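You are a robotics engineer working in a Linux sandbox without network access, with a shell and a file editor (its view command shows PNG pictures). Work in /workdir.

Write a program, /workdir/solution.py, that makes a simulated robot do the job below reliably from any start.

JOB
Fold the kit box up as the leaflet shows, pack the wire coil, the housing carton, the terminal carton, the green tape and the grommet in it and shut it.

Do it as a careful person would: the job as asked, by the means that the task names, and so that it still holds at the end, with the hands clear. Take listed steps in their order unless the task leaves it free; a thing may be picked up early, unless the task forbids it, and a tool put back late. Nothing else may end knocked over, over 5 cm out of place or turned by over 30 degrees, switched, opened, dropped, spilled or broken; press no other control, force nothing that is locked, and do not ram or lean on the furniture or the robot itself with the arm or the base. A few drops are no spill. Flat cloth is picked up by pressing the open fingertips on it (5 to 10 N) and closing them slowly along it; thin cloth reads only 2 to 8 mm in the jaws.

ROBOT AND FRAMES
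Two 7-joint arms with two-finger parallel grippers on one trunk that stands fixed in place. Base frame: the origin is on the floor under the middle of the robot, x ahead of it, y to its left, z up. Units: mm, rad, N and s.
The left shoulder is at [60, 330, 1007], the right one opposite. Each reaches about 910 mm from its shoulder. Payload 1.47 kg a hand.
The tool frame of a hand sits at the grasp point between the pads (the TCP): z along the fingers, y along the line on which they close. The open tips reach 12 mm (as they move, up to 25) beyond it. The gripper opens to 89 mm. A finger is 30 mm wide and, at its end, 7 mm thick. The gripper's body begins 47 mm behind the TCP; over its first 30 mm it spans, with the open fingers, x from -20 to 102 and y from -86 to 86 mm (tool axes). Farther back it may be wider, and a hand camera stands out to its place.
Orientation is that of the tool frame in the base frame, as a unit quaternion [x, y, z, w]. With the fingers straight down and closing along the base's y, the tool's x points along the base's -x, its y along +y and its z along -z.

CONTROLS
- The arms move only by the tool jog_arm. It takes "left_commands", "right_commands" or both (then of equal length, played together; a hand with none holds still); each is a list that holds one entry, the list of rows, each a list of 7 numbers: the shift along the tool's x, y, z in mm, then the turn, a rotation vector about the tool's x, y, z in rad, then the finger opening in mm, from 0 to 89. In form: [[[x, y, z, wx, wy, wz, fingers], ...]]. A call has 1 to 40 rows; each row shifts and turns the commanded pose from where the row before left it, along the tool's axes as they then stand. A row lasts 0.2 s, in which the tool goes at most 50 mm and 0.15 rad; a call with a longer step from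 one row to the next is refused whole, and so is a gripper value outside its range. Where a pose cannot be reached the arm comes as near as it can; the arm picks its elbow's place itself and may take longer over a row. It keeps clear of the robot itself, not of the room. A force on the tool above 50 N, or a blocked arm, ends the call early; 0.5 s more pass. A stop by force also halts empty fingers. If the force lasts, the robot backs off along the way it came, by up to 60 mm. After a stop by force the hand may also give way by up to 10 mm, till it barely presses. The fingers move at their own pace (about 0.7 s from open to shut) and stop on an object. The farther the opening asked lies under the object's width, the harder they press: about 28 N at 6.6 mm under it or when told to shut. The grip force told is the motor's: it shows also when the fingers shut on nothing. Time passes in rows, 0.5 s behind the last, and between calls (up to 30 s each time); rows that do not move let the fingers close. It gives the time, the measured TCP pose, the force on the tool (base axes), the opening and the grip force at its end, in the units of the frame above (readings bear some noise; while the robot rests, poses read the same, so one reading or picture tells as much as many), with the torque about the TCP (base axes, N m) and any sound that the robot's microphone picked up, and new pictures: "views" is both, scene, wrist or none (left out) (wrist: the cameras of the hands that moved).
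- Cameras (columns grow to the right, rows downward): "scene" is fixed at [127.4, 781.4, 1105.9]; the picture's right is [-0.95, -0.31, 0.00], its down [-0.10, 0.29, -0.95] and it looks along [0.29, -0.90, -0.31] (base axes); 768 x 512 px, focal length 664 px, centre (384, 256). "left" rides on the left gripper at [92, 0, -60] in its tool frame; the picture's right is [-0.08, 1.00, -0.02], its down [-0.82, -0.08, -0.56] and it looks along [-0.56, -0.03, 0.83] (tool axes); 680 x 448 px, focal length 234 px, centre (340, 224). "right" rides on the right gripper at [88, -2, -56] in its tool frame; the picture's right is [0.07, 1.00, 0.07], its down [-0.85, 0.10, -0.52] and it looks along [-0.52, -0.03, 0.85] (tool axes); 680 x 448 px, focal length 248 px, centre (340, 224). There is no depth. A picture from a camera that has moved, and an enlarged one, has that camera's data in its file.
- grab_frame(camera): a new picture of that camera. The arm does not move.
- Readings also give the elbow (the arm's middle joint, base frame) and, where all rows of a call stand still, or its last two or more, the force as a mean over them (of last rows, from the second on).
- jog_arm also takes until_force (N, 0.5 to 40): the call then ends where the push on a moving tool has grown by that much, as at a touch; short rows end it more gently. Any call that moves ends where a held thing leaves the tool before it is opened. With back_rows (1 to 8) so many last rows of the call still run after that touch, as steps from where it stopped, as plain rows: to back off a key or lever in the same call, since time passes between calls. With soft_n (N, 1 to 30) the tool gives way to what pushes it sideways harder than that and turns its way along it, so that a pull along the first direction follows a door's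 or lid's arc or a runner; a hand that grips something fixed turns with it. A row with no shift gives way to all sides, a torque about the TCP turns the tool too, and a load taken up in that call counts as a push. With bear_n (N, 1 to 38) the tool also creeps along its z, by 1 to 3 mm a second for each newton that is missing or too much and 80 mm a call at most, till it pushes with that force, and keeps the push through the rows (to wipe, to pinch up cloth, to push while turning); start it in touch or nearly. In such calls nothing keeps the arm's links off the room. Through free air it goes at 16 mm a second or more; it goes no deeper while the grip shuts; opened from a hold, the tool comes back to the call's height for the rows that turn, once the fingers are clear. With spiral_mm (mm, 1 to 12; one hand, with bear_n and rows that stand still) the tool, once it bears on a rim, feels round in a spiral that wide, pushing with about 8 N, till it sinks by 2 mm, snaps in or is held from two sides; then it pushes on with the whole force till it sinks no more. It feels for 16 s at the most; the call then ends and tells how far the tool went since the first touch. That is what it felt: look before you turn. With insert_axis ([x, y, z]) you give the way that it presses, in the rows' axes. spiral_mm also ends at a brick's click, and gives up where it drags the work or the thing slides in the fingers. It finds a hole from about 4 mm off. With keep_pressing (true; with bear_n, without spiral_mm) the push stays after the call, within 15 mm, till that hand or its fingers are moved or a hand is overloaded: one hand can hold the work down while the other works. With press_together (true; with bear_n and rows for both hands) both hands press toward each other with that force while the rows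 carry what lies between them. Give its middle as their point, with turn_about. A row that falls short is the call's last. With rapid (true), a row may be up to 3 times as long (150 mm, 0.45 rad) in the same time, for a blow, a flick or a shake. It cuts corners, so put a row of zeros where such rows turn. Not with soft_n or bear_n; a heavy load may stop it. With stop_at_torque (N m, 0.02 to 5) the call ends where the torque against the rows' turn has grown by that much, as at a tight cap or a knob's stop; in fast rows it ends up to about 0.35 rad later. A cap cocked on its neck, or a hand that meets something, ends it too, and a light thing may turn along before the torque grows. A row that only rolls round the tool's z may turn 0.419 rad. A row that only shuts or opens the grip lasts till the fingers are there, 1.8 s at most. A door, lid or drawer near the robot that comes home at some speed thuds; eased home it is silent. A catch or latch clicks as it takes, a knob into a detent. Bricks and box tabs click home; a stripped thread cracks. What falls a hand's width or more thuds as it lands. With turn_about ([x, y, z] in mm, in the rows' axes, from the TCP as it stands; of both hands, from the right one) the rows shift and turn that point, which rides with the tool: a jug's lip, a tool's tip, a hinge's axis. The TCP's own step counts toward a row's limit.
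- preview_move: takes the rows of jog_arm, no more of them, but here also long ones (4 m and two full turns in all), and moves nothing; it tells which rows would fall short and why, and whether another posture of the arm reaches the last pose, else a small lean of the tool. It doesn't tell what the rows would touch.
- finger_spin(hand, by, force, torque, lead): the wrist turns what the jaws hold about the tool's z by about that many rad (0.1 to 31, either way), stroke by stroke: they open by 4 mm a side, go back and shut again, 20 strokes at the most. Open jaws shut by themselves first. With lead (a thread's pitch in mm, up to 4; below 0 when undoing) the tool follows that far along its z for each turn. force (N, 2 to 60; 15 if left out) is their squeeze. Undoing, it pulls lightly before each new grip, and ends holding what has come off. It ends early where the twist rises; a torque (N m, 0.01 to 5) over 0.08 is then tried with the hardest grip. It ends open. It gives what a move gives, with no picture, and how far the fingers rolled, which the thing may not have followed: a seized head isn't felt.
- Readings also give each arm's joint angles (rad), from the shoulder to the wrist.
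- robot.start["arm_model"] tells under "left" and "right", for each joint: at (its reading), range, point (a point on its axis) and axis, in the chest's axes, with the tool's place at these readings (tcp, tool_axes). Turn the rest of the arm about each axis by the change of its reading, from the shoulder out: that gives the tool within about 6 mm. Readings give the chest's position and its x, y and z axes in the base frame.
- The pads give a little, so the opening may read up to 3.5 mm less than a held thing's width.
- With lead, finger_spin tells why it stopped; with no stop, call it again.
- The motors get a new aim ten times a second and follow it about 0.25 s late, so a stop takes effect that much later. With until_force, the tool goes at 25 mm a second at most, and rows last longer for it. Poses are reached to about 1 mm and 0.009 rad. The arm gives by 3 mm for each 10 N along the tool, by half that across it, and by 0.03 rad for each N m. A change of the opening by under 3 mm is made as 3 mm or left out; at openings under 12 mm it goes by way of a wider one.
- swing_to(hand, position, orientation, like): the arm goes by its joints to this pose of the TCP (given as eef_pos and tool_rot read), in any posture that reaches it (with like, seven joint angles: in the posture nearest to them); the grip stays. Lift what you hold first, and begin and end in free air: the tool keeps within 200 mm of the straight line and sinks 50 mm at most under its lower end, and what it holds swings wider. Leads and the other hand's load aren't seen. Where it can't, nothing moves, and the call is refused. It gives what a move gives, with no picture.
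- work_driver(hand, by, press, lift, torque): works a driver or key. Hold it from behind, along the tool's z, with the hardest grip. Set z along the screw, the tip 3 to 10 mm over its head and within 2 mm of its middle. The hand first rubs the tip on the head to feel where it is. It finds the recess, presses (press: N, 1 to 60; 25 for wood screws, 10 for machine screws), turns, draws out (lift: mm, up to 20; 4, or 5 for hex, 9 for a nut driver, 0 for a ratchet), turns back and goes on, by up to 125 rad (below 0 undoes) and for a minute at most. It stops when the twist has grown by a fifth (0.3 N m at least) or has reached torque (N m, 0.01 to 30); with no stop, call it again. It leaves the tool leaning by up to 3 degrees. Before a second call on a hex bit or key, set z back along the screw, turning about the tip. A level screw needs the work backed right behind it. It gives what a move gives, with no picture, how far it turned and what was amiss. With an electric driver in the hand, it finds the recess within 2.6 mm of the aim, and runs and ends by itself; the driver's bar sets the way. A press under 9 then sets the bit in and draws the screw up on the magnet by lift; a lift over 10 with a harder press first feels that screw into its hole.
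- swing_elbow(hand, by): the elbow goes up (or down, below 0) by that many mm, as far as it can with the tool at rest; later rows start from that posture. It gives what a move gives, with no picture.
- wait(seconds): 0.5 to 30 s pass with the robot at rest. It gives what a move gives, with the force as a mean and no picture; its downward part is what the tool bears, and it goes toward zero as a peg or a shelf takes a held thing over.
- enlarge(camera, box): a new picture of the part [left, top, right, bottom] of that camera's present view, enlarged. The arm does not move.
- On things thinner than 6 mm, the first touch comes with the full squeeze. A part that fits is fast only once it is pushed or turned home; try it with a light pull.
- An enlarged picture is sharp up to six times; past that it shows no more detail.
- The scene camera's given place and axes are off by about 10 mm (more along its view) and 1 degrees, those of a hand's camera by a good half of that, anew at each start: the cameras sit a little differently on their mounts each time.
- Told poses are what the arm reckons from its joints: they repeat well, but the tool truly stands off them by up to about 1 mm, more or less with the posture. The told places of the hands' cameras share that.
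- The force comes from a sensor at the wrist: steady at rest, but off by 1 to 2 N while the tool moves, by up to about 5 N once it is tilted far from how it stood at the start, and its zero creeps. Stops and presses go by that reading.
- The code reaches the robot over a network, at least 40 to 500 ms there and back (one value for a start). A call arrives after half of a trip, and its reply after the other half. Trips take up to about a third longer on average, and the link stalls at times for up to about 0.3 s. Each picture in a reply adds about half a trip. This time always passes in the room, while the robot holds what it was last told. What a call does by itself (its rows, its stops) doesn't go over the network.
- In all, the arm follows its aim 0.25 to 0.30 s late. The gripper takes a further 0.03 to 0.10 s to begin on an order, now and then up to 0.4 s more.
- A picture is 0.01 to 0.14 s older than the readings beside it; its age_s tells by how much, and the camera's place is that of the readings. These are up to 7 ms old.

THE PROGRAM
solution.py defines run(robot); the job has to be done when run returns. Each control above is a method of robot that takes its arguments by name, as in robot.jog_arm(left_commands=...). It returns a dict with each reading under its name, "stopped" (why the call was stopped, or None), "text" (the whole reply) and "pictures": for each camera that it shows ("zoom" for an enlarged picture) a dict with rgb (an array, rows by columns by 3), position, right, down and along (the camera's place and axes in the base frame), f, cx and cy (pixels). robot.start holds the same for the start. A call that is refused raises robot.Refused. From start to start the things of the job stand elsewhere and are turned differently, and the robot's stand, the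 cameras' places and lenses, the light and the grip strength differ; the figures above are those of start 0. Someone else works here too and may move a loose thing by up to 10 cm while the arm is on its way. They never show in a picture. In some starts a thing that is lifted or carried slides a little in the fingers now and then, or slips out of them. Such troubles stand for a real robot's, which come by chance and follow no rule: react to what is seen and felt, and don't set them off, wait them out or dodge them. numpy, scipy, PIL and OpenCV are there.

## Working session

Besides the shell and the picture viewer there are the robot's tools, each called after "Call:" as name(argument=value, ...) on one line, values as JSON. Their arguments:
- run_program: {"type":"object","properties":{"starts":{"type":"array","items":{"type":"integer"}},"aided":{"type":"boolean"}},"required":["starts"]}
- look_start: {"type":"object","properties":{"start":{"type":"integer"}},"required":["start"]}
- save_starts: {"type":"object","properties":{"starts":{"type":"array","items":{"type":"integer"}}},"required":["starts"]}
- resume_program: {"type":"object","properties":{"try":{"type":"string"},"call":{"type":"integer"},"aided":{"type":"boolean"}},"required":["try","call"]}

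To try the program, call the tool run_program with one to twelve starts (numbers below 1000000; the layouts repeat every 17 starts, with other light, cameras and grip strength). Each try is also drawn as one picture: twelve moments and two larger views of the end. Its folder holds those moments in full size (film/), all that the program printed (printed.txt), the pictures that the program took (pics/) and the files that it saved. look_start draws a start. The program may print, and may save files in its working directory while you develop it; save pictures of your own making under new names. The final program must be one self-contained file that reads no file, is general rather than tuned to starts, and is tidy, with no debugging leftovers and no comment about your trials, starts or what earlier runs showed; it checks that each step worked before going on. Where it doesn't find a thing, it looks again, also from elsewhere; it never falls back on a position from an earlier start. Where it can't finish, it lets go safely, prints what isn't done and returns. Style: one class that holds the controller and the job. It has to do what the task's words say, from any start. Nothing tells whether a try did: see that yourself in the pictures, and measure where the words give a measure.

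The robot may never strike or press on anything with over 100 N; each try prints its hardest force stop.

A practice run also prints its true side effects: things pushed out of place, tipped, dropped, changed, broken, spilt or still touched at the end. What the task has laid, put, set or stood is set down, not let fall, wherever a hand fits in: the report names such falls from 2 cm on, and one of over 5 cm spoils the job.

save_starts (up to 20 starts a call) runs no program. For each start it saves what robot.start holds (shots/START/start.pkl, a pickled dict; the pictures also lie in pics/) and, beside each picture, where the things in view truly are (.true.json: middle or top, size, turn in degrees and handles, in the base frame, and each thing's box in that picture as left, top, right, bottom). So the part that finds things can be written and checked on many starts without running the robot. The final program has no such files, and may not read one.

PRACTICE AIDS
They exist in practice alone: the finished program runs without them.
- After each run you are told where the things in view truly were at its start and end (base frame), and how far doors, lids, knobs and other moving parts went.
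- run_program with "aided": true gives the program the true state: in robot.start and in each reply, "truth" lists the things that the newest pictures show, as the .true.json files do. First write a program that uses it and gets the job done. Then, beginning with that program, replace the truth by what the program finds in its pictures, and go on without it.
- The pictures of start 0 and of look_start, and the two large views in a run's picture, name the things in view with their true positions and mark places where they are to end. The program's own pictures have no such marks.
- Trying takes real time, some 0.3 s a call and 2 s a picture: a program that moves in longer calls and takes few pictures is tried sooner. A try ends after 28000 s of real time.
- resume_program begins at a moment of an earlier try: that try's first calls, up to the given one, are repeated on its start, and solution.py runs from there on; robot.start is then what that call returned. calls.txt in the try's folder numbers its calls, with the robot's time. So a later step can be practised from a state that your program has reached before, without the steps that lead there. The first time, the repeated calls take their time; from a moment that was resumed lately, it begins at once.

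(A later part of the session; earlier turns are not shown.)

Call:
run_program(starts=[53,58,61,62,63,66,67,68,69,70,71,72], aided=true)

```text
start 53: the program ran to its end; ended at 750 s after 298 calls; force stops 0; side effects: none; picture: runs/069_start53/film.png
truly, at the start (base frame, mm): kit box middle [533.0, -202.0, 735.0], turned -17.0 degrees; wire coil middle [719.0, -567.0, 742.0]; kit box inside top [533.0, -201.0, 737.0], turned -17.0 degrees; housing carton middle [651.0, 191.0, 749.0], turned 66.0 degrees; terminal carton middle [534.0, -542.0, 747.0], turned 20.0 degrees; green tape middle [436.0, -467.0, 743.0], turned 23.0 degrees; grommet middle [432.0, 13.0, 748.0], turned -151.0 degrees; kit box left back ear middle [456.0, -52.0, 735.0], turned to 0.0 degrees (shut 90.0, open 0.0); kit box left lid wing middle [500.0, 61.0, 735.0], turned to 0.0 degrees (shut 90.0, open 0.0); kit box back wall middle [568.0, -85.0, 735.0], turned to -0.0 degrees (shut 90.0, open 0.0); kit box left side middle [420.0, -168.0, 735.0], turned to 0.0 degrees (shut 90.0, open 0.0); kit box lid middle [602.0, 27.0, 735.0], turned to 0.0 degrees (shut 90.0, open 0.0); kit box inner wall middle [481.0, -374.0, 735.0], turned to 0.0 degrees (shut 90.0, open 0.0); kit box right back ear middle [680.0, -119.0, 735.0], turned to 0.0 degrees (shut 90.0, open 0.0); kit box wall top middle [489.0, -347.0, 735.0], turned to -0.0 degrees (shut 90.0, open 0.0); kit box right lid wing middle [705.0, -1.0, 735.0], turned to 0.0 degrees (shut 90.0, open 0.0)
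truly, at the end (base frame, mm): kit box middle [516.0, -117.0, 735.0], turned -8.0 degrees; kit box inside top [516.0, -115.0, 737.0], turned -8.0 degrees; grommet middle [502.0, -49.0, 751.0], turned 109.0 degrees; kit box wall top middle [503.0, -210.0, 786.0], turned to 90.5 degrees (shut 90.0, open 0.0); kit box front wall middle [503.0, -213.0, 761.0], turned to 89.4 degrees (shut 90.0, open 0.0); kit box lid flap middle [504.0, -202.0, 765.0], turned to 87.3 degrees (shut 90.0, open 0.0); kit box inner wall middle [504.0, -206.0, 761.0], turned to 88.7 degrees (shut 90.0, open 0.0); kit box lid middle [517.0, -110.0, 786.0], turned to 92.4 degrees (shut 90.0, open 0.0); kit box right lid wing middle [603.0, -125.0, 766.0], turned to 88.7 degrees (shut 90.0, open 0.0); kit box left lid wing middle [429.0, -102.0, 766.0], turned to 88.2 degrees (shut 90.0, open 0.0); kit box right side middle [607.0, -130.0, 761.0], turned to 89.5 degrees (shut 90.0, open 0.0); kit box left side middle [425.0, -105.0, 761.0], turned to 89.5 degrees (shut 90.0, open 0.0)
truly, parts that move: kit box left back ear turns from 90 (shut) to 0 (open) degrees: 0 at the start, -29.4 to 153.9 on the way, 89.4 at the end; kit box left lid wing turns from 90 (shut) to 0 (open) degrees: 0 at the start, 0 to 148.2 on the way, 88.2 at the end; kit box back wall turns from 90 (shut) to 0 (open) degrees: -0 at the start, -0.2 to 87.5 on the way, 87.5 at the end; kit box left side turns from 90 (shut) to 0 (open) degrees: 0 at the start, 0 to 147.1 on the way, 89.5 at the end; kit box lid turns from 90 (shut) to 0 (open) degrees: 0 at the start, -2 to 92.4 on the way, 92.4 at the end; kit box inner wall turns from 90 (shut) to 0 (open) degrees: 0 at the start, 0 to 108.8 on the way, 88.7 at the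 end; kit box right back ear turns from 90 (shut) to 0 (open) degrees: 0 at the start, -29.4 to 156.3 on the way, 88.4 at the end; kit box wall top turns from 90 (shut) to 0 (open) degrees: -0 at the start, -0 to 98.3 on the way, 90.5 at the end
survey:33 lay_out:72 fold_sides:105 fold_front:144 fold_back:168 fold_lid:188 pack:271 shut:294 let_go:297 elbow -417@193

start 58: the program ran to its end; ended at 852 s after 312 calls; force stops 0; side effects: none; picture: runs/069_start58/film.png
truly, at the start (base frame, mm): kit box middle [580.0, -76.0, 734.0], turned 3.0 degrees; wire coil middle [751.0, -288.0, 741.0]; kit box inside top [580.0, -75.0, 736.0], turned 3.0 degrees; housing carton middle [676.0, 358.0, 748.0], turned -13.0 degrees; terminal carton middle [443.0, -284.0, 746.0], turned 124.0 degrees; green tape middle [461.0, -438.0, 743.0], turned -103.0 degrees; grommet middle [830.0, 240.0, 747.0], turned -85.0 degrees; kit box left back ear middle [456.0, 38.0, 734.0], turned to 0.0 degrees (shut 90.0, open 0.0); kit box left lid wing middle [459.0, 160.0, 734.0], turned to 0.0 degrees (shut 90.0, open 0.0); kit box back wall middle [573.0, 46.0, 734.0], turned to -0.0 degrees (shut 90.0, open 0.0); kit box lid middle [566.0, 162.0, 734.0], turned to 0.0 degrees (shut 90.0, open 0.0); kit box left side middle [463.0, -83.0, 734.0], turned to 0.0 degrees (shut 90.0, open 0.0); kit box left front ear middle [470.0, -206.0, 734.0], turned to -0.0 degrees (shut 90.0, open 0.0); kit box lid flap middle [559.0, 275.0, 734.0], turned to 0.0 degrees (shut 90.0, open 0.0); kit box inner wall middle [590.0, -256.0, 734.0], turned to 0.0 degrees (shut 90.0, open 0.0); kit box wall top middle [589.0, -227.0, 734.0], turned to -0.0 degrees (shut 90.0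, open 0.0)
truly, at the end (base frame, mm): kit box middle [544.0, -71.0, 734.0], turned -9.0 degrees; kit box inside top [545.0, -69.0, 736.0], turned -9.0 degrees; grommet middle [532.0, -4.0, 750.0], turned -175.0 degrees; kit box wall top middle [530.0, -163.0, 785.0], turned to 90.9 degrees (shut 90.0, open 0.0); kit box front wall middle [529.0, -167.0, 760.0], turned to 89.4 degrees (shut 90.0, open 0.0); kit box lid flap middle [531.0, -155.0, 764.0], turned to 87.2 degrees (shut 90.0, open 0.0); kit box lid middle [545.0, -64.0, 785.0], turned to 92.5 degrees (shut 90.0, open 0.0); kit box left lid wing middle [458.0, -54.0, 765.0], turned to 88.3 degrees (shut 90.0, open 0.0); kit box left side middle [454.0, -57.0, 760.0], turned to 90.2 degrees (shut 90.0, open 0.0); kit box right lid wing middle [632.0, -81.0, 765.0], turned to 87.9 degrees (shut 90.0, open 0.0)
truly, parts that move: kit box left back ear turns from 90 (shut) to 0 (open) degrees: 0 at the start, -38.9 to 155.5 on the way, 89.5 at the end; kit box left lid wing turns from 90 (shut) to 0 (open) degrees: 0 at the start, 0 to 148.3 on the way, 88.3 at the end; kit box back wall turns from 90 (shut) to 0 (open) degrees: -0 at the start, -0 to 87.5 on the way, 87.5 at the end; kit box lid turns from 90 (shut) to 0 (open) degrees: 0 at the start, -1.6 to 92.5 on the way, 92.5 at the end; kit box left side turns from 90 (shut) to 0 (open) degrees: 0 at the start, 0 to 149.2 on the way, 90.2 at the end; kit box left front ear turns from 90 (shut) to 0 (open) degrees: -0 at the start, -39 to 153.2 on the way, 89.6 at the end; kit box lid flap turns from 90 (shut) to 0 (open) degrees: 0 at the start, -32.4 to 131.9 on the way, 87.2 at the end; kit box inner wall turns from 90 (shut) to 0 (open) degrees: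 0 at the start, 0 to 108.5 on the way, 88.3 at the end
survey:32 lay_out:58 fold_sides:105 fold_front:144 fold_back:168 fold_lid:188 pack:285 shut:308 let_go:311 elbow -469@0

start 61: the program ran to its end; ended at 849 s after 337 calls; force stops 0; side effects: none; picture: runs/069_start61/film.png
truly, at the start (base frame, mm): kit box middle [640.0, -122.0, 733.0], turned 0.0 degrees; wire coil middle [808.0, -368.0, 740.0]; kit box inside top [640.0, -121.0, 735.0], turned 0.0 degrees; housing carton middle [557.0, -382.0, 748.0], turned 53.0 degrees; terminal carton middle [754.0, 329.0, 745.0], turned 173.0 degrees; green tape middle [532.0, 347.0, 741.0], turned 8.0 degrees; grommet middle [662.0, -473.0, 746.0], turned -11.0 degrees; kit box left lid wing middle [532.0, 120.0, 733.0], turned to 0.0 degrees (shut 90.0, open 0.0); kit box left back ear middle [522.0, -1.0, 733.0], turned to 0.0 degrees (shut 90.0, open 0.0); kit box lid middle [639.0, 117.0, 733.0], turned to 0.0 degrees (shut 90.0, open 0.0); kit box back wall middle [639.0, 0.0, 733.0], turned to -0.0 degrees (shut 90.0, open 0.0); kit box left side middle [523.0, -123.0, 733.0], turned to 0.0 degrees (shut 90.0, open 0.0); kit box lid flap middle [638.0, 229.0, 733.0], turned to 0.0 degrees (shut 90.0, open 0.0); kit box right lid wing middle [746.0, 121.0, 733.0], turned to 0.0 degrees (shut 90.0, open 0.0); kit box right back ear middle [756.0, 0.0, 733.0], turned to 0.0 degrees (shut 90.0, open 0.0)
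truly, at the end (base frame, mm): kit box middle [563.0, 141.0, 733.0], turned 6.0 degrees; wire coil middle [604.0, 111.0, 743.0]; kit box inside top [563.0, 143.0, 735.0], turned 6.0 degrees; housing carton middle [600.0, 193.0, 751.0], turned 95.0 degrees; terminal carton middle [525.0, 89.0, 748.0], turned -173.0 degrees; green tape middle [525.0, 147.0, 744.0], turned -95.0 degrees; grommet middle [535.0, 202.0, 749.0], turned 109.0 degrees; kit box left back ear middle [490.0, 227.0, 759.0], turned to 89.4 degrees (shut 90.0, open 0.0); kit box back wall middle [552.0, 238.0, 759.0], turned to 87.5 degrees (shut 90.0, open 0.0); kit box right back ear middle [615.0, 241.0, 759.0], turned to 89.5 degrees (shut 90.0, open 0.0); kit box lid middle [562.0, 148.0, 784.0], turned to 92.5 degrees (shut 90.0, open 0.0); kit box left lid wing middle [476.0, 135.0, 764.0], turned to 88.5 degrees (shut 90.0, open 0.0); kit box left side middle [472.0, 131.0, 759.0], turned to 89.7 degrees (shut 90.0, open 0.0); kit box right lid wing middle [650.0, 155.0, 764.0], turned to 88.1 degrees (shut 90.0, open 0.0); kit box right side middle [654.0, 151.0, 759.0], turned to 90.0 degrees (shut 90.0, open 0.0); kit box wall top middle [573.0, 48.0, 785.0], turned to 88.7 degrees (shut 90.0, open 0.0)
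truly, parts that move: kit box left lid wing turns from 90 (shut) to 0 (open) degrees: 0 at the start, 0 to 148.7 on the way, 88.5 at the end; kit box left back ear turns from 90 (shut) to 0 (open) degrees: 0 at the start, -28.4 to 156.3 on the way, 89.4 at the end; kit box lid turns from 90 (shut) to 0 (open) degrees: 0 at the start, -1.9 to 92.5 on the way, 92.5 at the end; kit box back wall turns from 90 (shut) to 0 (open) degrees: -0 at the start, -0.1 to 87.5 on the way, 87.5 at the end; kit box left side turns from 90 (shut) to 0 (open) degrees: 0 at the start, 0 to 146.9 on the way, 89.7 at the end; kit box lid flap turns from 90 (shut) to 0 (open) degrees: 0 at the start, -31.8 to 132.3 on the way, 87.2 at the end; kit box right lid wing turns from 90 (shut) to 0 (open) degrees: 0 at the start, -0.2 to 148.1 on the way, 88.1 at the end; kit box right back ear turns from 90 (shut) to 0 (open) degrees: 0 at the start, -35.9 to 154.7 on the way, 89.5 at the end
survey:31 lay_out:80 fold_sides:114 fold_front:154 fold_back:178 fold_lid:198 pack:309 shut:333 let_go:336 elbow -362@298

start 62: the program ran to its end; ended at 754 s after 287 calls; force stops 0; side effects: none; picture: runs/069_start62/film.png
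truly, at the start (base frame, mm): kit box middle [457.0, -83.0, 739.0], turned -10.0 degrees; wire coil middle [693.0, -482.0, 745.0]; kit box inside top [458.0, -81.0, 740.0], turned -10.0 degrees; housing carton middle [404.0, -389.0, 751.0], turned -161.0 degrees; terminal carton middle [503.0, -369.0, 750.0], turned 25.0 degrees; green tape middle [423.0, 374.0, 747.0], turned -114.0 degrees; grommet middle [379.0, 298.0, 750.0], turned -173.0 degrees; kit box inner wall middle [425.0, -260.0, 739.0], turned to 0.0 degrees (shut 90.0, open 0.0); kit box wall top middle [430.0, -232.0, 739.0], turned to -0.0 degrees (shut 90.0, open 0.0); spray bottle middle [399.0, -587.0, 872.0], turned -38.0 degrees; kit box front wall middle [435.0, -203.0, 739.0], turned to -0.0 degrees (shut 90.0, open 0.0); kit box left back ear middle [364.0, 58.0, 739.0], turned to 0.0 degrees (shut 90.0, open 0.0); kit box left lid wing middle [396.0, 175.0, 739.0], turned to 0.0 degrees (shut 90.0, open 0.0); kit box right front ear middle [551.0, -225.0, 739.0], turned to -0.0 degrees (shut 90.0, open 0.0); kit box left front ear middle [320.0, -183.0, 739.0], turned to -0.0 degrees (shut 90.0, open 0.0); kit box back wall middle [479.0, 37.0, 739.0], turned to -0.0 degrees (shut 90.0, open 0.0)
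truly, at the end (base frame, mm): kit box middle [430.0, -67.0, 739.0], turned -1.0 degrees; wire coil middle [465.0, -105.0, 748.0]; kit box inside top [430.0, -65.0, 740.0], turned -1.0 degrees; housing carton middle [474.0, -22.0, 754.0], turned -91.0 degrees; terminal carton middle [383.0, -114.0, 753.0], turned -1.0 degrees; green tape middle [393.0, -55.0, 750.0], turned 125.0 degrees; grommet middle [410.0, 0.0, 753.0], turned 93.0 degrees; spray bottle middle [399.0, -587.0, 872.0], turned -38.0 degrees; kit box wall top middle [428.0, -161.0, 790.0], turned to 90.6 degrees (shut 90.0, open 0.0); kit box front wall middle [428.0, -164.0, 765.0], turned to 89.4 degrees (shut 90.0, open 0.0); kit box lid flap middle [428.0, -152.0, 770.0], turned to 87.6 degrees (shut 90.0, open 0.0); box leaflet middle [772.0, -196.0, 870.0], turned -91.0 degrees; kit box lid middle [430.0, -60.0, 791.0], turned to 92.0 degrees (shut 90.0, open 0.0); kit box right lid wing middle [518.0, -65.0, 771.0], turned to 88.1 degrees (shut 90.0, open 0.0); kit box right side middle [521.0, -69.0, 765.0], turned to 90.1 degrees (shut 90.0, open 0.0)
truly, parts that move: kit box inner wall turns from 90 (shut) to 0 (open) degrees: 0 at the start, 0 to 109.2 on the way, 88.6 at the end; kit box wall top turns from 90 (shut) to 0 (open) degrees: -0 at the start, -0 to 96.3 on the way, 90.6 at the end; kit box front wall turns from 90 (shut) to 0 (open) degrees: -0 at the start, -0 to 90.5 on the way, 89.4 at the end; kit box left back ear turns from 90 (shut) to 0 (open) degrees: 0 at the start, -39.2 to 154.2 on the way, 89.5 at the end; kit box left lid wing turns from 90 (shut) to 0 (open) degrees: 0 at the start, 0 to 148.7 on the way, 88.5 at the end; kit box right front ear turns from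 90 (shut) to 0 (open) degrees: -0 at the start, -34.4 to 151 on the way, 89.6 at the end; kit box left front ear turns from 90 (shut) to 0 (open) degrees: -0 at the start, -39.2 to 153.6 on the way, 89.6 at the end; kit box back wall turns from 90 (shut) to 0 (open) degrees: -0 at the start, -0.1 to 87.5 on the way, 87.5 at the end
survey:33 lay_out:59 fold_sides:94 fold_front:133 fold_back:157 fold_lid:177 pack:260 shut:283 let_go:286 elbow -579@215

start 63: the program ran to its end; ended at 780 s after 328 calls; force stops 0; side effects: none; picture: runs/069_start63/film.png
truly, at the start (base frame, mm): kit box middle [536.0, -253.0, 737.0], turned 13.0 degrees; wire coil middle [345.0, -465.0, 745.0]; kit box inside top [535.0, -252.0, 739.0], turned 13.0 degrees; housing carton middle [602.0, 209.0, 750.0], turned -44.0 degrees; terminal carton middle [444.0, -530.0, 749.0], turned -37.0 degrees; green tape middle [588.0, -518.0, 745.0], turned 155.0 degrees; grommet middle [760.0, 51.0, 749.0], turned -28.0 degrees; kit box left lid wing middle [377.0, -41.0, 737.0], turned to 0.0 degrees (shut 90.0, open 0.0); kit box lid middle [483.0, -20.0, 737.0], turned to 0.0 degrees (shut 90.0, open 0.0); kit box left front ear middle [449.0, -399.0, 737.0], turned to -0.0 degrees (shut 90.0, open 0.0); kit box left back ear middle [395.0, -161.0, 737.0], turned to 0.0 degrees (shut 90.0, open 0.0); kit box back wall middle [509.0, -134.0, 737.0], turned to -0.0 degrees (shut 90.0, open 0.0); kit box lid flap middle [458.0, 89.0, 737.0], turned to 0.0 degrees (shut 90.0, open 0.0); kit box left side middle [422.0, -280.0, 737.0], turned to 0.0 degrees (shut 90.0, open 0.0); kit box right lid wing middle [586.0, 7.0, 737.0], turned to 0.0 degrees (shut 90.0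, open 0.0); kit box inner wall middle [576.0, -429.0, 737.0], turned to 0.0 degrees (shut 90.0, open 0.0)
truly, at the end (base frame, mm): kit box middle [463.0, -114.0, 737.0], turned -2.0 degrees; wire coil middle [499.0, -150.0, 748.0]; kit box inside top [463.0, -113.0, 739.0], turned -2.0 degrees; housing carton middle [510.0, -71.0, 753.0], turned -91.0 degrees; terminal carton middle [418.0, -162.0, 752.0], turned -2.0 degrees; green tape middle [428.0, -101.0, 748.0], turned -33.0 degrees; grommet middle [444.0, -48.0, 752.0], turned -74.0 degrees; kit box wall top middle [460.0, -208.0, 788.0], turned to 90.9 degrees (shut 90.0, open 0.0); kit box front wall middle [460.0, -211.0, 763.0], turned to 89.4 degrees (shut 90.0, open 0.0); kit box lid flap middle [460.0, -200.0, 768.0], turned to 87.2 degrees (shut 90.0, open 0.0); kit box inner wall middle [460.0, -204.0, 763.0], turned to 88.3 degrees (shut 90.0, open 0.0); kit box lid middle [463.0, -107.0, 788.0], turned to 92.4 degrees (shut 90.0, open 0.0); kit box right lid wing middle [551.0, -113.0, 768.0], turned to 88.2 degrees (shut 90.0, open 0.0); spray bottle middle [808.0, 314.0, 871.0], turned -46.0 degrees; kit box right side middle [555.0, -117.0, 763.0], turned to 89.7 degrees (shut 90.0, open 0.0); kit box left lid wing middle [376.0, -108.0, 768.0], turned to 88.5 degrees (shut 90.0, open 0.0)
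truly, parts that move: kit box left lid wing turns from 90 (shut) to 0 (open) degrees: 0 at the start, 0 to 148.6 on the way, 88.5 at the end; kit box lid turns from 90 (shut) to 0 (open) degrees: 0 at the start, -1.9 to 92.4 on the way, 92.4 at the end; kit box left front ear turns from 90 (shut) to 0 (open) degrees: -0 at the start, -40.9 to 152.9 on the way, 89.6 at the end; kit box left back ear turns from 90 (shut) to 0 (open) degrees: 0 at the start, -40.8 to 153.6 on the way, 89.5 at the end; kit box back wall turns from 90 (shut) to 0 (open) degrees: -0 at the start, -0 to 87.5 on the way, 87.5 at the end; kit box lid flap turns from 90 (shut) to 0 (open) degrees: 0 at the start, -29.9 to 131.9 on the way, 87.2 at the end; kit box left side turns from 90 (shut) to 0 (open) degrees: 0 at the start, 0 to 149.7 on the way, 90.5 at the end; kit box right lid wing turns from 90 (shut) to 0 (open) degrees: 0 at the start, -0.1 to 148.3 on the way, 88.2 at the end
survey:32 lay_out:69 fold_sides:102 fold_front:141 fold_back:165 fold_lid:185 pack:301 shut:324 let_go:327 elbow -412@160

start 66: the program ran to its end; ended at 713 s after 307 calls; force stops 0; side effects: none; picture: runs/069_start66/film.png
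truly, at the start (base frame, mm): kit box middle [511.0, -156.0, 747.0], turned -6.0 degrees; wire coil middle [481.0, -417.0, 754.0]; kit box inside top [511.0, -154.0, 748.0], turned -6.0 degrees; housing carton middle [499.0, 319.0, 761.0], turned -54.0 degrees; terminal carton middle [474.0, -532.0, 759.0], turned 135.0 degrees; green tape middle [725.0, -414.0, 755.0], turned 110.0 degrees; grommet middle [379.0, 48.0, 759.0], turned -92.0 degrees; kit box left lid wing middle [430.0, 97.0, 747.0], turned to 0.0 degrees (shut 90.0, open 0.0); kit box lid middle [536.0, 82.0, 747.0], turned to 0.0 degrees (shut 90.0, open 0.0); kit box left back ear middle [408.0, -22.0, 747.0], turned to 0.0 degrees (shut 90.0, open 0.0); kit box back wall middle [524.0, -34.0, 747.0], turned to -0.0 degrees (shut 90.0, open 0.0); kit box lid flap middle [548.0, 194.0, 747.0], turned to 0.0 degrees (shut 90.0, open 0.0); kit box right lid wing middle [643.0, 74.0, 747.0], turned to 0.0 degrees (shut 90.0, open 0.0); kit box inner wall middle [492.0, -334.0, 747.0], turned to 0.0 degrees (shut 90.0, open 0.0); kit box right back ear middle [640.0, -47.0, 747.0], turned to 0.0 degrees (shut 90.0, open 0.0); kit box left side middle [395.0, -143.0, 747.0], turned to 0.0 degrees (shut 90.0, open 0.0)
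truly, at the end (base frame, mm): kit box middle [476.0, -116.0, 747.0], turned 2.0 degrees; kit box inside top [476.0, -114.0, 748.0], turned 2.0 degrees; grommet middle [450.0, -50.0, 762.0], turned 175.0 degrees; kit box wall top middle [479.0, -209.0, 798.0], turned to 92.0 degrees (shut 90.0, open 0.0); kit box front wall middle [479.0, -213.0, 773.0], turned to 89.5 degrees (shut 90.0, open 0.0); kit box inner wall middle [479.0, -206.0, 773.0], turned to 87.2 degrees (shut 90.0, open 0.0); kit box lid flap middle [479.0, -202.0, 771.0], turned to 88.0 degrees (shut 90.0, open 0.0); kit box lid middle [476.0, -111.0, 795.0], turned to 92.2 degrees (shut 90.0, open 0.0); kit box left lid wing middle [388.0, -117.0, 775.0], turned to 88.3 degrees (shut 90.0, open 0.0); kit box left side middle [385.0, -119.0, 773.0], turned to 90.3 degrees (shut 90.0, open 0.0); kit box right lid wing middle [563.0, -110.0, 775.0], turned to 88.0 degrees (shut 90.0, open 0.0); kit box right side middle [567.0, -113.0, 773.0], turned to 90.3 degrees (shut 90.0, open 0.0)
truly, parts that move: kit box left lid wing turns from 90 (shut) to 0 (open) degrees: 0 at the start, 0 to 148.2 on the way, 88.3 at the end; kit box lid turns from 90 (shut) to 0 (open) degrees: 0 at the start, -2 to 92.2 on the way, 92.2 at the end; kit box left back ear turns from 90 (shut) to 0 (open) degrees: 0 at the start, -42 to 155.8 on the way, 89.6 at the end; kit box back wall turns from 90 (shut) to 0 (open) degrees: -0 at the start, -0 to 89.7 on the way, 89.7 at the end; kit box lid flap turns from 90 (shut) to 0 (open) degrees: 0 at the start, -30.5 to 131.9 on the way, 88 at the end; kit box right lid wing turns from 90 (shut) to 0 (open) degrees: 0 at the start, -0.2 to 147 on the way, 88 at the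 end; kit box inner wall turns from 90 (shut) to 0 (open) degrees: 0 at the start, 0 to 108.9 on the way, 87.2 at the end; kit box right back ear turns from 90 (shut) to 0 (open) degrees: 0 at the start, -43.5 to 155.3 on the way, 89.6 at the end
survey:32 lay_out:68 fold_sides:102 fold_front:141 fold_back:165 fold_lid:185 pack:280 shut:303 let_go:306 elbow -396@237

start 67: the program ran to its end; ended at 703 s after 308 calls; force stops 0; side effects: none; picture: runs/069_start67/film.png
truly, at the start (base frame, mm): kit box middle [611.0, 30.0, 743.0], turned -7.0 degrees; wire coil middle [495.0, -406.0, 749.0]; kit box inside top [612.0, 32.0, 744.0], turned -7.0 degrees; housing carton middle [528.0, -311.0, 756.0], turned -113.0 degrees; terminal carton middle [632.0, 476.0, 755.0], turned -125.0 degrees; green tape middle [663.0, -335.0, 750.0], turned 132.0 degrees; grommet middle [477.0, 353.0, 755.0], turned -81.0 degrees; kit box left back ear middle [511.0, 166.0, 743.0], turned to 0.0 degrees (shut 90.0, open 0.0); kit box left lid wing middle [536.0, 284.0, 743.0], turned to 0.0 degrees (shut 90.0, open 0.0); kit box left side middle [495.0, 45.0, 743.0], turned to 0.0 degrees (shut 90.0, open 0.0); kit box left front ear middle [480.0, -76.0, 743.0], turned to -0.0 degrees (shut 90.0, open 0.0); kit box back wall middle [627.0, 151.0, 743.0], turned to -0.0 degrees (shut 90.0, open 0.0); kit box lid middle [642.0, 267.0, 743.0], turned to 0.0 degrees (shut 90.0, open 0.0); kit box inner wall middle [588.0, -148.0, 743.0], turned to 0.0 degrees (shut 90.0, open 0.0); kit box wall top middle [592.0, -120.0, 743.0], turned to -0.0 degrees (shut 90.0, open 0.0); kit box front wall middle [596.0, -91.0, 743.0], turned to -0.0 degrees (shut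 90.0, open 0.0)
truly, at the end (base frame, mm): kit box middle [539.0, -98.0, 743.0], turned -5.0 degrees; kit box inside top [539.0, -97.0, 744.0], turned -5.0 degrees; grommet middle [523.0, -32.0, 758.0], turned -174.0 degrees; kit box wall top middle [531.0, -191.0, 794.0], turned to 90.2 degrees (shut 90.0, open 0.0); kit box front wall middle [530.0, -195.0, 768.0], turned to 89.4 degrees (shut 90.0, open 0.0); kit box inner wall middle [531.0, -188.0, 769.0], turned to 89.0 degrees (shut 90.0, open 0.0); kit box lid flap middle [531.0, -184.0, 766.0], turned to 87.5 degrees (shut 90.0, open 0.0); kit box lid middle [539.0, -93.0, 790.0], turned to 92.6 degrees (shut 90.0, open 0.0); kit box left side middle [448.0, -90.0, 768.0], turned to 89.5 degrees (shut 90.0, open 0.0); kit box left lid wing middle [452.0, -88.0, 770.0], turned to 88.3 degrees (shut 90.0, open 0.0); kit box right side middle [630.0, -106.0, 768.0], turned to 89.6 degrees (shut 90.0, open 0.0); spray bottle middle [854.0, -458.0, 876.0], turned -1.0 degrees
truly, parts that move: kit box left back ear turns from 90 (shut) to 0 (open) degrees: 0 at the start, -30.3 to 155.8 on the way, 89.6 at the end; kit box left lid wing turns from 90 (shut) to 0 (open) degrees: 0 at the start, 0 to 148.5 on the way, 88.3 at the end; kit box left side turns from 90 (shut) to 0 (open) degrees: 0 at the start, 0 to 147.3 on the way, 89.5 at the end; kit box left front ear turns from 90 (shut) to 0 (open) degrees: -0 at the start, -30.4 to 153.8 on the way, 89.6 at the end; kit box back wall turns from 90 (shut) to 0 (open) degrees: -0 at the start, -0 to 89.4 on the way, 89.4 at the end; kit box lid turns from 90 (shut) to 0 (open) degrees: 0 at the start, -1.7 to 92.6 on the way, 92.6 at the end; kit box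 inner wall turns from 90 (shut) to 0 (open) degrees: 0 at the start, 0 to 109 on the way, 89 at the end; kit box wall top turns from 90 (shut) to 0 (open) degrees: -0 at the start, -0 to 97.8 on the way, 90.2 at the end
survey:33 lay_out:68 fold_sides:101 fold_front:140 fold_back:164 fold_lid:184 pack:281 shut:304 let_go:307 elbow -412@0

start 68: the program ran to its end; ended at 890 s after 349 calls; force stops 0; side effects: none; picture: runs/069_start68/film.png
truly, at the start (base frame, mm): kit box middle [412.0, -158.0, 746.0], turned 0.0 degrees; wire coil middle [481.0, -420.0, 752.0]; kit box inside top [412.0, -156.0, 747.0], turned 0.0 degrees; housing carton middle [346.0, 311.0, 759.0], turned 56.0 degrees; terminal carton middle [435.0, -504.0, 758.0], turned -115.0 degrees; green tape middle [451.0, 292.0, 754.0], turned 120.0 degrees; grommet middle [533.0, -551.0, 757.0], turned 47.0 degrees; kit box back wall middle [413.0, -36.0, 746.0], turned to -0.0 degrees (shut 90.0, open 0.0); kit box right back ear middle [530.0, -37.0, 746.0], turned to 0.0 degrees (shut 90.0, open 0.0); kit box lid middle [413.0, 81.0, 746.0], turned to 0.0 degrees (shut 90.0, open 0.0); kit box right lid wing middle [520.0, 84.0, 746.0], turned to 0.0 degrees (shut 90.0, open 0.0); kit box inner wall middle [411.0, -337.0, 746.0], turned to 0.0 degrees (shut 90.0, open 0.0); kit box wall top middle [411.0, -309.0, 746.0], turned to -0.0 degrees (shut 90.0, open 0.0); kit box right side middle [529.0, -158.0, 746.0], turned to 0.0 degrees (shut 90.0, open 0.0); kit box left back ear middle [296.0, -35.0, 746.0], turned to 0.0 degrees (shut 90.0, open 0.0); kit box front wall middle [411.0, -280.0, 746.0], turned to -0.0 degrees (shut 90.0, open 0.0)
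truly, at the end (base frame, mm): kit box middle [428.0, -40.0, 746.0], turned -7.0 degrees; wire coil middle [459.0, -80.0, 755.0]; kit box inside top [428.0, -38.0, 747.0], turned -7.0 degrees; housing carton middle [476.0, 3.0, 762.0], turned -97.0 degrees; terminal carton middle [377.0, -82.0, 761.0], turned 174.0 degrees; green tape middle [391.0, -24.0, 757.0], turned 92.0 degrees; grommet middle [414.0, 28.0, 760.0], turned 155.0 degrees; kit box wall top middle [417.0, -133.0, 797.0], turned to 90.5 degrees (shut 90.0, open 0.0); kit box front wall middle [416.0, -136.0, 771.0], turned to 89.4 degrees (shut 90.0, open 0.0); kit box inner wall middle [417.0, -129.0, 772.0], turned to 88.7 degrees (shut 90.0, open 0.0); kit box lid flap middle [417.0, -125.0, 769.0], turned to 88.2 degrees (shut 90.0, open 0.0); kit box left front ear middle [355.0, -125.0, 771.0], turned to 89.6 degrees (shut 90.0, open 0.0); box leaflet middle [780.0, -213.0, 877.0], turned -95.0 degrees; kit box back wall middle [439.0, 56.0, 771.0], turned to 90.1 degrees (shut 90.0, open 0.0)
truly, parts that move: kit box back wall turns from 90 (shut) to 0 (open) degrees: -0 at the start, -0.1 to 90.1 on the way, 90.1 at the end; kit box right back ear turns from 90 (shut) to 0 (open) degrees: 0 at the start, -35.7 to 156.9 on the way, 89.7 at the end; kit box lid turns from 90 (shut) to 0 (open) degrees: 0 at the start, -1.8 to 92 on the way, 92 at the end; kit box right lid wing turns from 90 (shut) to 0 (open) degrees: 0 at the start, 0 to 148.5 on the way, 88.4 at the end; kit box inner wall turns from 90 (shut) to 0 (open) degrees: 0 at the start, 0 to 109.1 on the way, 88.7 at the end; kit box wall top turns from 90 (shut) to 0 (open) degrees: -0 at the start, -0 to 97.6 on the way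, 90.5 at the end; kit box right side turns from 90 (shut) to 0 (open) degrees: 0 at the start, 0 to 148.6 on the way, 90 at the end; kit box left back ear turns from 90 (shut) to 0 (open) degrees: 0 at the start, -32.8 to 155.2 on the way, 89.7 at the end
survey:31 lay_out:121 fold_sides:154 fold_front:193 fold_back:217 fold_lid:237 pack:321 shut:345 let_go:348 elbow -413@243

start 69: the program ran to its end; ended at 704 s after 310 calls; force stops 0; side effects: none; picture: runs/069_start69/film.png
truly, at the start (base frame, mm): kit box middle [516.0, -93.0, 744.0], turned 45.0 degrees; wire coil middle [699.0, -403.0, 751.0]; kit box inside top [515.0, -92.0, 746.0], turned 45.0 degrees; housing carton middle [433.0, -319.0, 758.0], turned 107.0 degrees; terminal carton middle [460.0, 356.0, 756.0], turned -65.0 degrees; green tape middle [466.0, -395.0, 752.0], turned -146.0 degrees; grommet middle [595.0, 370.0, 755.0], turned -174.0 degrees; kit box right lid wing middle [422.0, 155.0, 744.0], turned to 0.0 degrees (shut 90.0, open 0.0); kit box right back ear middle [514.0, 76.0, 744.0], turned to 0.0 degrees (shut 90.0, open 0.0); kit box lid middle [348.0, 77.0, 744.0], turned to -0.0 degrees (shut 90.0, open 0.0); kit box back wall middle [430.0, -6.0, 744.0], turned to -0.0 degrees (shut 90.0, open 0.0); kit box lid flap middle [270.0, 158.0, 744.0], turned to -0.0 degrees (shut 90.0, open 0.0); kit box left front ear middle [518.0, -263.0, 744.0], turned to -0.0 degrees (shut 90.0, open 0.0); kit box left side middle [433.0, -175.0, 744.0], turned to 0.0 degrees (shut 90.0, open 0.0); kit box left lid wing middle [270.0, 5.0, 744.0], turned to 0.0 degrees (shut 90.0, open 0.0); kit box right side middle [600.0, -11.0, 744.0], turned to 0.0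 degrees (shut 90.0, open 0.0)
truly, at the end (base frame, mm): kit box middle [503.0, -90.0, 744.0], turned 9.0 degrees; kit box inside top [503.0, -88.0, 746.0], turned 9.0 degrees; housing carton middle [541.0, -36.0, 761.0], turned -82.0 degrees; green tape middle [464.0, -84.0, 755.0], turned -64.0 degrees; grommet middle [473.0, -30.0, 758.0], turned 75.0 degrees; kit box wall top middle [517.0, -182.0, 795.0], turned to 92.2 degrees (shut 90.0, open 0.0); kit box front wall middle [518.0, -186.0, 770.0], turned to 89.5 degrees (shut 90.0, open 0.0); kit box inner wall middle [517.0, -179.0, 770.0], turned to 87.0 degrees (shut 90.0, open 0.0); kit box lid flap middle [516.0, -175.0, 768.0], turned to 87.9 degrees (shut 90.0, open 0.0); kit box lid middle [503.0, -85.0, 792.0], turned to 92.3 degrees (shut 90.0, open 0.0); kit box left side middle [413.0, -103.0, 770.0], turned to 90.1 degrees (shut 90.0, open 0.0); kit box left lid wing middle [416.0, -100.0, 772.0], turned to 88.0 degrees (shut 90.0, open 0.0); kit box right lid wing middle [590.0, -74.0, 772.0], turned to 88.0 degrees (shut 90.0, open 0.0); kit box right side middle [594.0, -76.0, 770.0], turned to 90.0 degrees (shut 90.0, open 0.0); spray bottle middle [861.0, 345.0, 878.0], turned 104.0 degrees
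truly, parts that move: kit box right lid wing turns from 90 (shut) to 0 (open) degrees: 0 at the start, 0 to 147.5 on the way, 88 at the end; kit box right back ear turns from 90 (shut) to 0 (open) degrees: 0 at the start, -34.4 to 153.3 on the way, 89.6 at the end; kit box lid turns from 90 (shut) to 0 (open) degrees: -0 at the start, -1.8 to 92.3 on the way, 92.3 at the end; kit box back wall turns from 90 (shut) to 0 (open) degrees: -0 at the start, -0 to 89.7 on the way, 89.7 at the end; kit box lid flap turns from 90 (shut) to 0 (open) degrees: -0 at the start, -30 to 132.3 on the way, 87.9 at the end; kit box left front ear turns from 90 (shut) to 0 (open) degrees: -0 at the start, -40.3 to 153.1 on the way, 89.6 at the end; kit box left side turns from 90 (shut) to 0 (open) degrees: 0 at the start, 0 to 149.6 on the way, 90.1 at the end; kit box left lid wing turns from 90 (shut) to 0 (open) degrees: 0 at the start, 0 to 145.8 on the way, 88 at the end
survey:33 lay_out:69 fold_sides:101 fold_front:140 fold_back:164 fold_lid:184 pack:283 shut:306 let_go:309 elbow -460@0

start 70: the program ran to its end; ended at 789 s after 298 calls; force stops 0; side effects: none; picture: runs/069_start70/film.png
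truly, at the start (base frame, mm): kit box middle [533.0, -202.0, 735.0], turned -17.0 degrees; wire coil middle [719.0, -567.0, 742.0]; kit box inside top [533.0, -201.0, 737.0], turned -17.0 degrees; housing carton middle [651.0, 191.0, 749.0], turned 66.0 degrees; terminal carton middle [534.0, -542.0, 747.0], turned 20.0 degrees; green tape middle [436.0, -467.0, 743.0], turned 23.0 degrees; grommet middle [432.0, 13.0, 748.0], turned -151.0 degrees; kit box inner wall middle [481.0, -374.0, 735.0], turned to 0.0 degrees (shut 90.0, open 0.0); kit box wall top middle [489.0, -347.0, 735.0], turned to -0.0 degrees (shut 90.0, open 0.0); kit box left front ear middle [385.0, -286.0, 735.0], turned to -0.0 degrees (shut 90.0, open 0.0); kit box front wall middle [497.0, -319.0, 735.0], turned to -0.0 degrees (shut 90.0, open 0.0); kit box left back ear middle [456.0, -52.0, 735.0], turned to 0.0 degrees (shut 90.0, open 0.0); kit box left lid wing middle [500.0, 61.0, 735.0], turned to 0.0 degrees (shut 90.0, open 0.0); kit box left side middle [420.0, -168.0, 735.0], turned to 0.0 degrees (shut 90.0, open 0.0); kit box right front ear middle [609.0, -353.0, 735.0], turned to -0.0 degrees (shut 90.0, open 0.0); kit box back wall middle [568.0, -85.0, 735.0], turned to -0.0 degrees (shut 90.0, open 0.0)
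truly, at the end (base frame, mm): kit box middle [509.0, -119.0, 735.0], turned -5.0 degrees; kit box inside top [509.0, -117.0, 737.0], turned -5.0 degrees; green tape middle [471.0, -105.0, 746.0], turned 109.0 degrees; grommet middle [491.0, -51.0, 751.0], turned 111.0 degrees; kit box wall top middle [501.0, -212.0, 786.0], turned to 90.6 degrees (shut 90.0, open 0.0); kit box front wall middle [501.0, -215.0, 761.0], turned to 89.4 degrees (shut 90.0, open 0.0); kit box lid flap middle [502.0, -204.0, 766.0], turned to 87.3 degrees (shut 90.0, open 0.0); kit box lid middle [509.0, -112.0, 786.0], turned to 92.3 degrees (shut 90.0, open 0.0); kit box left lid wing middle [422.0, -108.0, 766.0], turned to 88.7 degrees (shut 90.0, open 0.0); kit box left side middle [418.0, -111.0, 761.0], turned to 90.2 degrees (shut 90.0, open 0.0); kit box right lid wing middle [596.0, -122.0, 766.0], turned to 88.5 degrees (shut 90.0, open 0.0); kit box right side middle [600.0, -126.0, 761.0], turned to 90.1 degrees (shut 90.0, open 0.0)
truly, parts that move: kit box inner wall turns from 90 (shut) to 0 (open) degrees: 0 at the start, 0 to 109.3 on the way, 88.6 at the end; kit box wall top turns from 90 (shut) to 0 (open) degrees: -0 at the start, -0 to 96.6 on the way, 90.6 at the end; kit box left front ear turns from 90 (shut) to 0 (open) degrees: -0 at the start, -41.1 to 152.7 on the way, 89.6 at the end; kit box front wall turns from 90 (shut) to 0 (open) degrees: -0 at the start, -0 to 90.5 on the way, 89.4 at the end; kit box left back ear turns from 90 (shut) to 0 (open) degrees: 0 at the start, -41.1 to 155.7 on the way, 89.5 at the end; kit box left lid wing turns from 90 (shut) to 0 (open) degrees: 0 at the start, 0 to 149 on the way, 88.7 at the end; kit box left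 side turns from 90 (shut) to 0 (open) degrees: 0 at the start, 0 to 149.8 on the way, 90.2 at the end; kit box right front ear turns from 90 (shut) to 0 (open) degrees: -0 at the start, -37.4 to 152.2 on the way, 89.6 at the end
survey:33 lay_out:72 fold_sides:106 fold_front:145 fold_back:169 fold_lid:189 pack:271 shut:294 let_go:297 elbow -407@194

start 71: the program ran to its end; ended at 736 s after 311 calls; force stops 0; side effects: none; picture: runs/069_start71/film.png
truly, at the start (base frame, mm): kit box middle [632.0, -16.0, 739.0], turned 14.0 degrees; wire coil middle [782.0, -339.0, 746.0]; kit box inside top [632.0, -14.0, 741.0], turned 14.0 degrees; housing carton middle [647.0, 395.0, 754.0], turned -138.0 degrees; terminal carton middle [592.0, -336.0, 751.0], turned -95.0 degrees; green tape middle [503.0, -273.0, 747.0], turned -140.0 degrees; grommet middle [424.0, 349.0, 750.0], turned 51.0 degrees; kit box left back ear middle [489.0, 75.0, 739.0], turned to 0.0 degrees (shut 90.0, open 0.0); kit box left lid wing middle [470.0, 194.0, 739.0], turned to 0.0 degrees (shut 90.0, open 0.0); kit box back wall middle [603.0, 103.0, 739.0], turned to -0.0 degrees (shut 90.0, open 0.0); kit box lid middle [575.0, 217.0, 739.0], turned to 0.0 degrees (shut 90.0, open 0.0); kit box left side middle [518.0, -44.0, 739.0], turned to 0.0 degrees (shut 90.0, open 0.0); kit box left front ear middle [548.0, -163.0, 739.0], turned to -0.0 degrees (shut 90.0, open 0.0); kit box lid flap middle [548.0, 326.0, 739.0], turned to 0.0 degrees (shut 90.0, open 0.0); kit box right lid wing middle [678.0, 246.0, 739.0], turned to 0.0 degrees (shut 90.0, open 0.0); kit box right back ear middle [717.0, 130.0, 739.0], turned to 0.0 degrees (shut 90.0, open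 0.0)
truly, at the end (base frame, mm): kit box middle [532.0, 44.0, 739.0], turned 10.0 degrees; wire coil middle [575.0, 17.0, 749.0]; kit box inside top [532.0, 46.0, 741.0], turned 10.0 degrees; housing carton middle [568.0, 99.0, 757.0], turned 100.0 degrees; terminal carton middle [496.0, -11.0, 754.0], turned -170.0 degrees; green tape middle [493.0, 49.0, 750.0], turned -75.0 degrees; grommet middle [499.0, 105.0, 753.0], turned -45.0 degrees; kit box back wall middle [515.0, 139.0, 765.0], turned to 89.9 degrees (shut 90.0, open 0.0); kit box right back ear middle [578.0, 147.0, 765.0], turned to 89.6 degrees (shut 90.0, open 0.0); kit box left back ear middle [454.0, 125.0, 765.0], turned to 89.6 degrees (shut 90.0, open 0.0); kit box lid middle [532.0, 49.0, 787.0], turned to 92.2 degrees (shut 90.0, open 0.0); kit box wall top middle [549.0, -48.0, 790.0], turned to 91.5 degrees (shut 90.0, open 0.0); kit box left front ear middle [488.0, -59.0, 765.0], turned to 89.6 degrees (shut 90.0, open 0.0)
truly, parts that move: kit box left back ear turns from 90 (shut) to 0 (open) degrees: 0 at the start, -37.4 to 155.1 on the way, 89.6 at the end; kit box left lid wing turns from 90 (shut) to 0 (open) degrees: 0 at the start, 0 to 148.2 on the way, 88.2 at the end; kit box back wall turns from 90 (shut) to 0 (open) degrees: -0 at the start, -0 to 89.9 on the way, 89.9 at the end; kit box lid turns from 90 (shut) to 0 (open) degrees: 0 at the start, -1.7 to 92.2 on the way, 92.2 at the end; kit box left side turns from 90 (shut) to 0 (open) degrees: 0 at the start, 0 to 148.9 on the way, 90 at the end; kit box left front ear turns from 90 (shut) to 0 (open) degrees: -0 at the start, -37.4 to 155 on the way, 89.6 at the end; kit box lid flap turns from 90 (shut) to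 0 (open) degrees: 0 at the start, -30.3 to 132 on the way, 88 at the end; kit box right lid wing turns from 90 (shut) to 0 (open) degrees: 0 at the start, 0 to 147.7 on the way, 88 at the end
survey:33 lay_out:83 fold_sides:117 fold_front:157 fold_back:181 fold_lid:201 pack:282 shut:307 let_go:310 elbow -423@0

start 72: the program ran to its end; ended at 791 s after 315 calls; force stops 0; side effects: none; picture: runs/069_start72/film.png
truly, at the start (base frame, mm): kit box middle [556.0, -80.0, 750.0], turned 23.0 degrees; wire coil middle [608.0, -414.0, 757.0]; kit box inside top [555.0, -78.0, 751.0], turned 23.0 degrees; housing carton middle [492.0, -360.0, 764.0], turned -99.0 degrees; terminal carton middle [645.0, 347.0, 760.0], turned 113.0 degrees; green tape middle [809.0, -270.0, 758.0], turned 142.0 degrees; grommet middle [517.0, 314.0, 762.0], turned 78.0 degrees; kit box lid middle [464.0, 141.0, 750.0], turned to 0.0 degrees (shut 90.0, open 0.0); kit box back wall middle [509.0, 33.0, 750.0], turned to -0.0 degrees (shut 90.0, open 0.0); kit box left lid wing middle [364.0, 103.0, 750.0], turned to 0.0 degrees (shut 90.0, open 0.0); kit box left back ear middle [401.0, -13.0, 750.0], turned to 0.0 degrees (shut 90.0, open 0.0); kit box right lid wing middle [561.0, 185.0, 750.0], turned to 0.0 degrees (shut 90.0, open 0.0); kit box lid flap middle [420.0, 245.0, 750.0], turned to 0.0 degrees (shut 90.0, open 0.0); kit box right back ear middle [617.0, 78.0, 750.0], turned to 0.0 degrees (shut 90.0, open 0.0); kit box left front ear middle [495.0, -238.0, 750.0], turned to -0.0 degrees (shut 90.0, open 0.0); kit box left side middle [448.0, -125.0, 750.0], turned to 0.0 degrees (shut 90.0, open 0.0)
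truly, at the end (base frame, mm): kit box middle [526.0, -89.0, 750.0], turned 5.0 degrees; kit box inside top [525.0, -87.0, 751.0], turned 5.0 degrees; housing carton middle [564.0, -37.0, 767.0], turned 95.0 degrees; green tape middle [487.0, -79.0, 761.0], turned -153.0 degrees; grommet middle [497.0, -27.0, 765.0], turned -35.0 degrees; kit box wall top middle [533.0, -182.0, 801.0], turned to 90.2 degrees (shut 90.0, open 0.0); kit box front wall middle [533.0, -185.0, 775.0], turned to 89.4 degrees (shut 90.0, open 0.0); kit box inner wall middle [533.0, -178.0, 775.0], turned to 89.0 degrees (shut 90.0, open 0.0); kit box lid flap middle [533.0, -175.0, 773.0], turned to 88.5 degrees (shut 90.0, open 0.0); kit box lid middle [525.0, -84.0, 797.0], turned to 91.8 degrees (shut 90.0, open 0.0); kit box left lid wing middle [438.0, -93.0, 777.0], turned to 88.0 degrees (shut 90.0, open 0.0); kit box left side middle [434.0, -96.0, 775.0], turned to 89.4 degrees (shut 90.0, open 0.0); kit box right lid wing middle [613.0, -80.0, 777.0], turned to 88.3 degrees (shut 90.0, open 0.0); kit box right side middle [617.0, -81.0, 775.0], turned to 90.1 degrees (shut 90.0, open 0.0)
truly, parts that move: kit box lid turns from 90 (shut) to 0 (open) degrees: 0 at the start, -1.8 to 91.8 on the way, 91.8 at the end; kit box back wall turns from 90 (shut) to 0 (open) degrees: -0 at the start, -0 to 90.2 on the way, 90.2 at the end; kit box left lid wing turns from 90 (shut) to 0 (open) degrees: 0 at the start, 0 to 147.1 on the way, 88 at the end; kit box left back ear turns from 90 (shut) to 0 (open) degrees: 0 at the start, -32 to 154.9 on the way, 89.8 at the end; kit box right lid wing turns from 90 (shut) to 0 (open) degrees: 0 at the start, 0 to 148.2 on the way, 88.3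 at the end; kit box lid flap turns from 90 (shut) to 0 (open) degrees: 0 at the start, -32.1 to 132.2 on the way, 88.5 at the end; kit box right back ear turns from 90 (shut) to 0 (open) degrees: 0 at the start, -39.2 to 155.2 on the way, 89.8 at the end; kit box left front ear turns from 90 (shut) to 0 (open) degrees: -0 at the start, -32.1 to 153.8 on the way, 89.6 at the end
survey:32 lay_out:73 fold_sides:106 fold_front:145 fold_back:169 fold_lid:189 pack:288 shut:311 let_go:314 elbow -520@0
```

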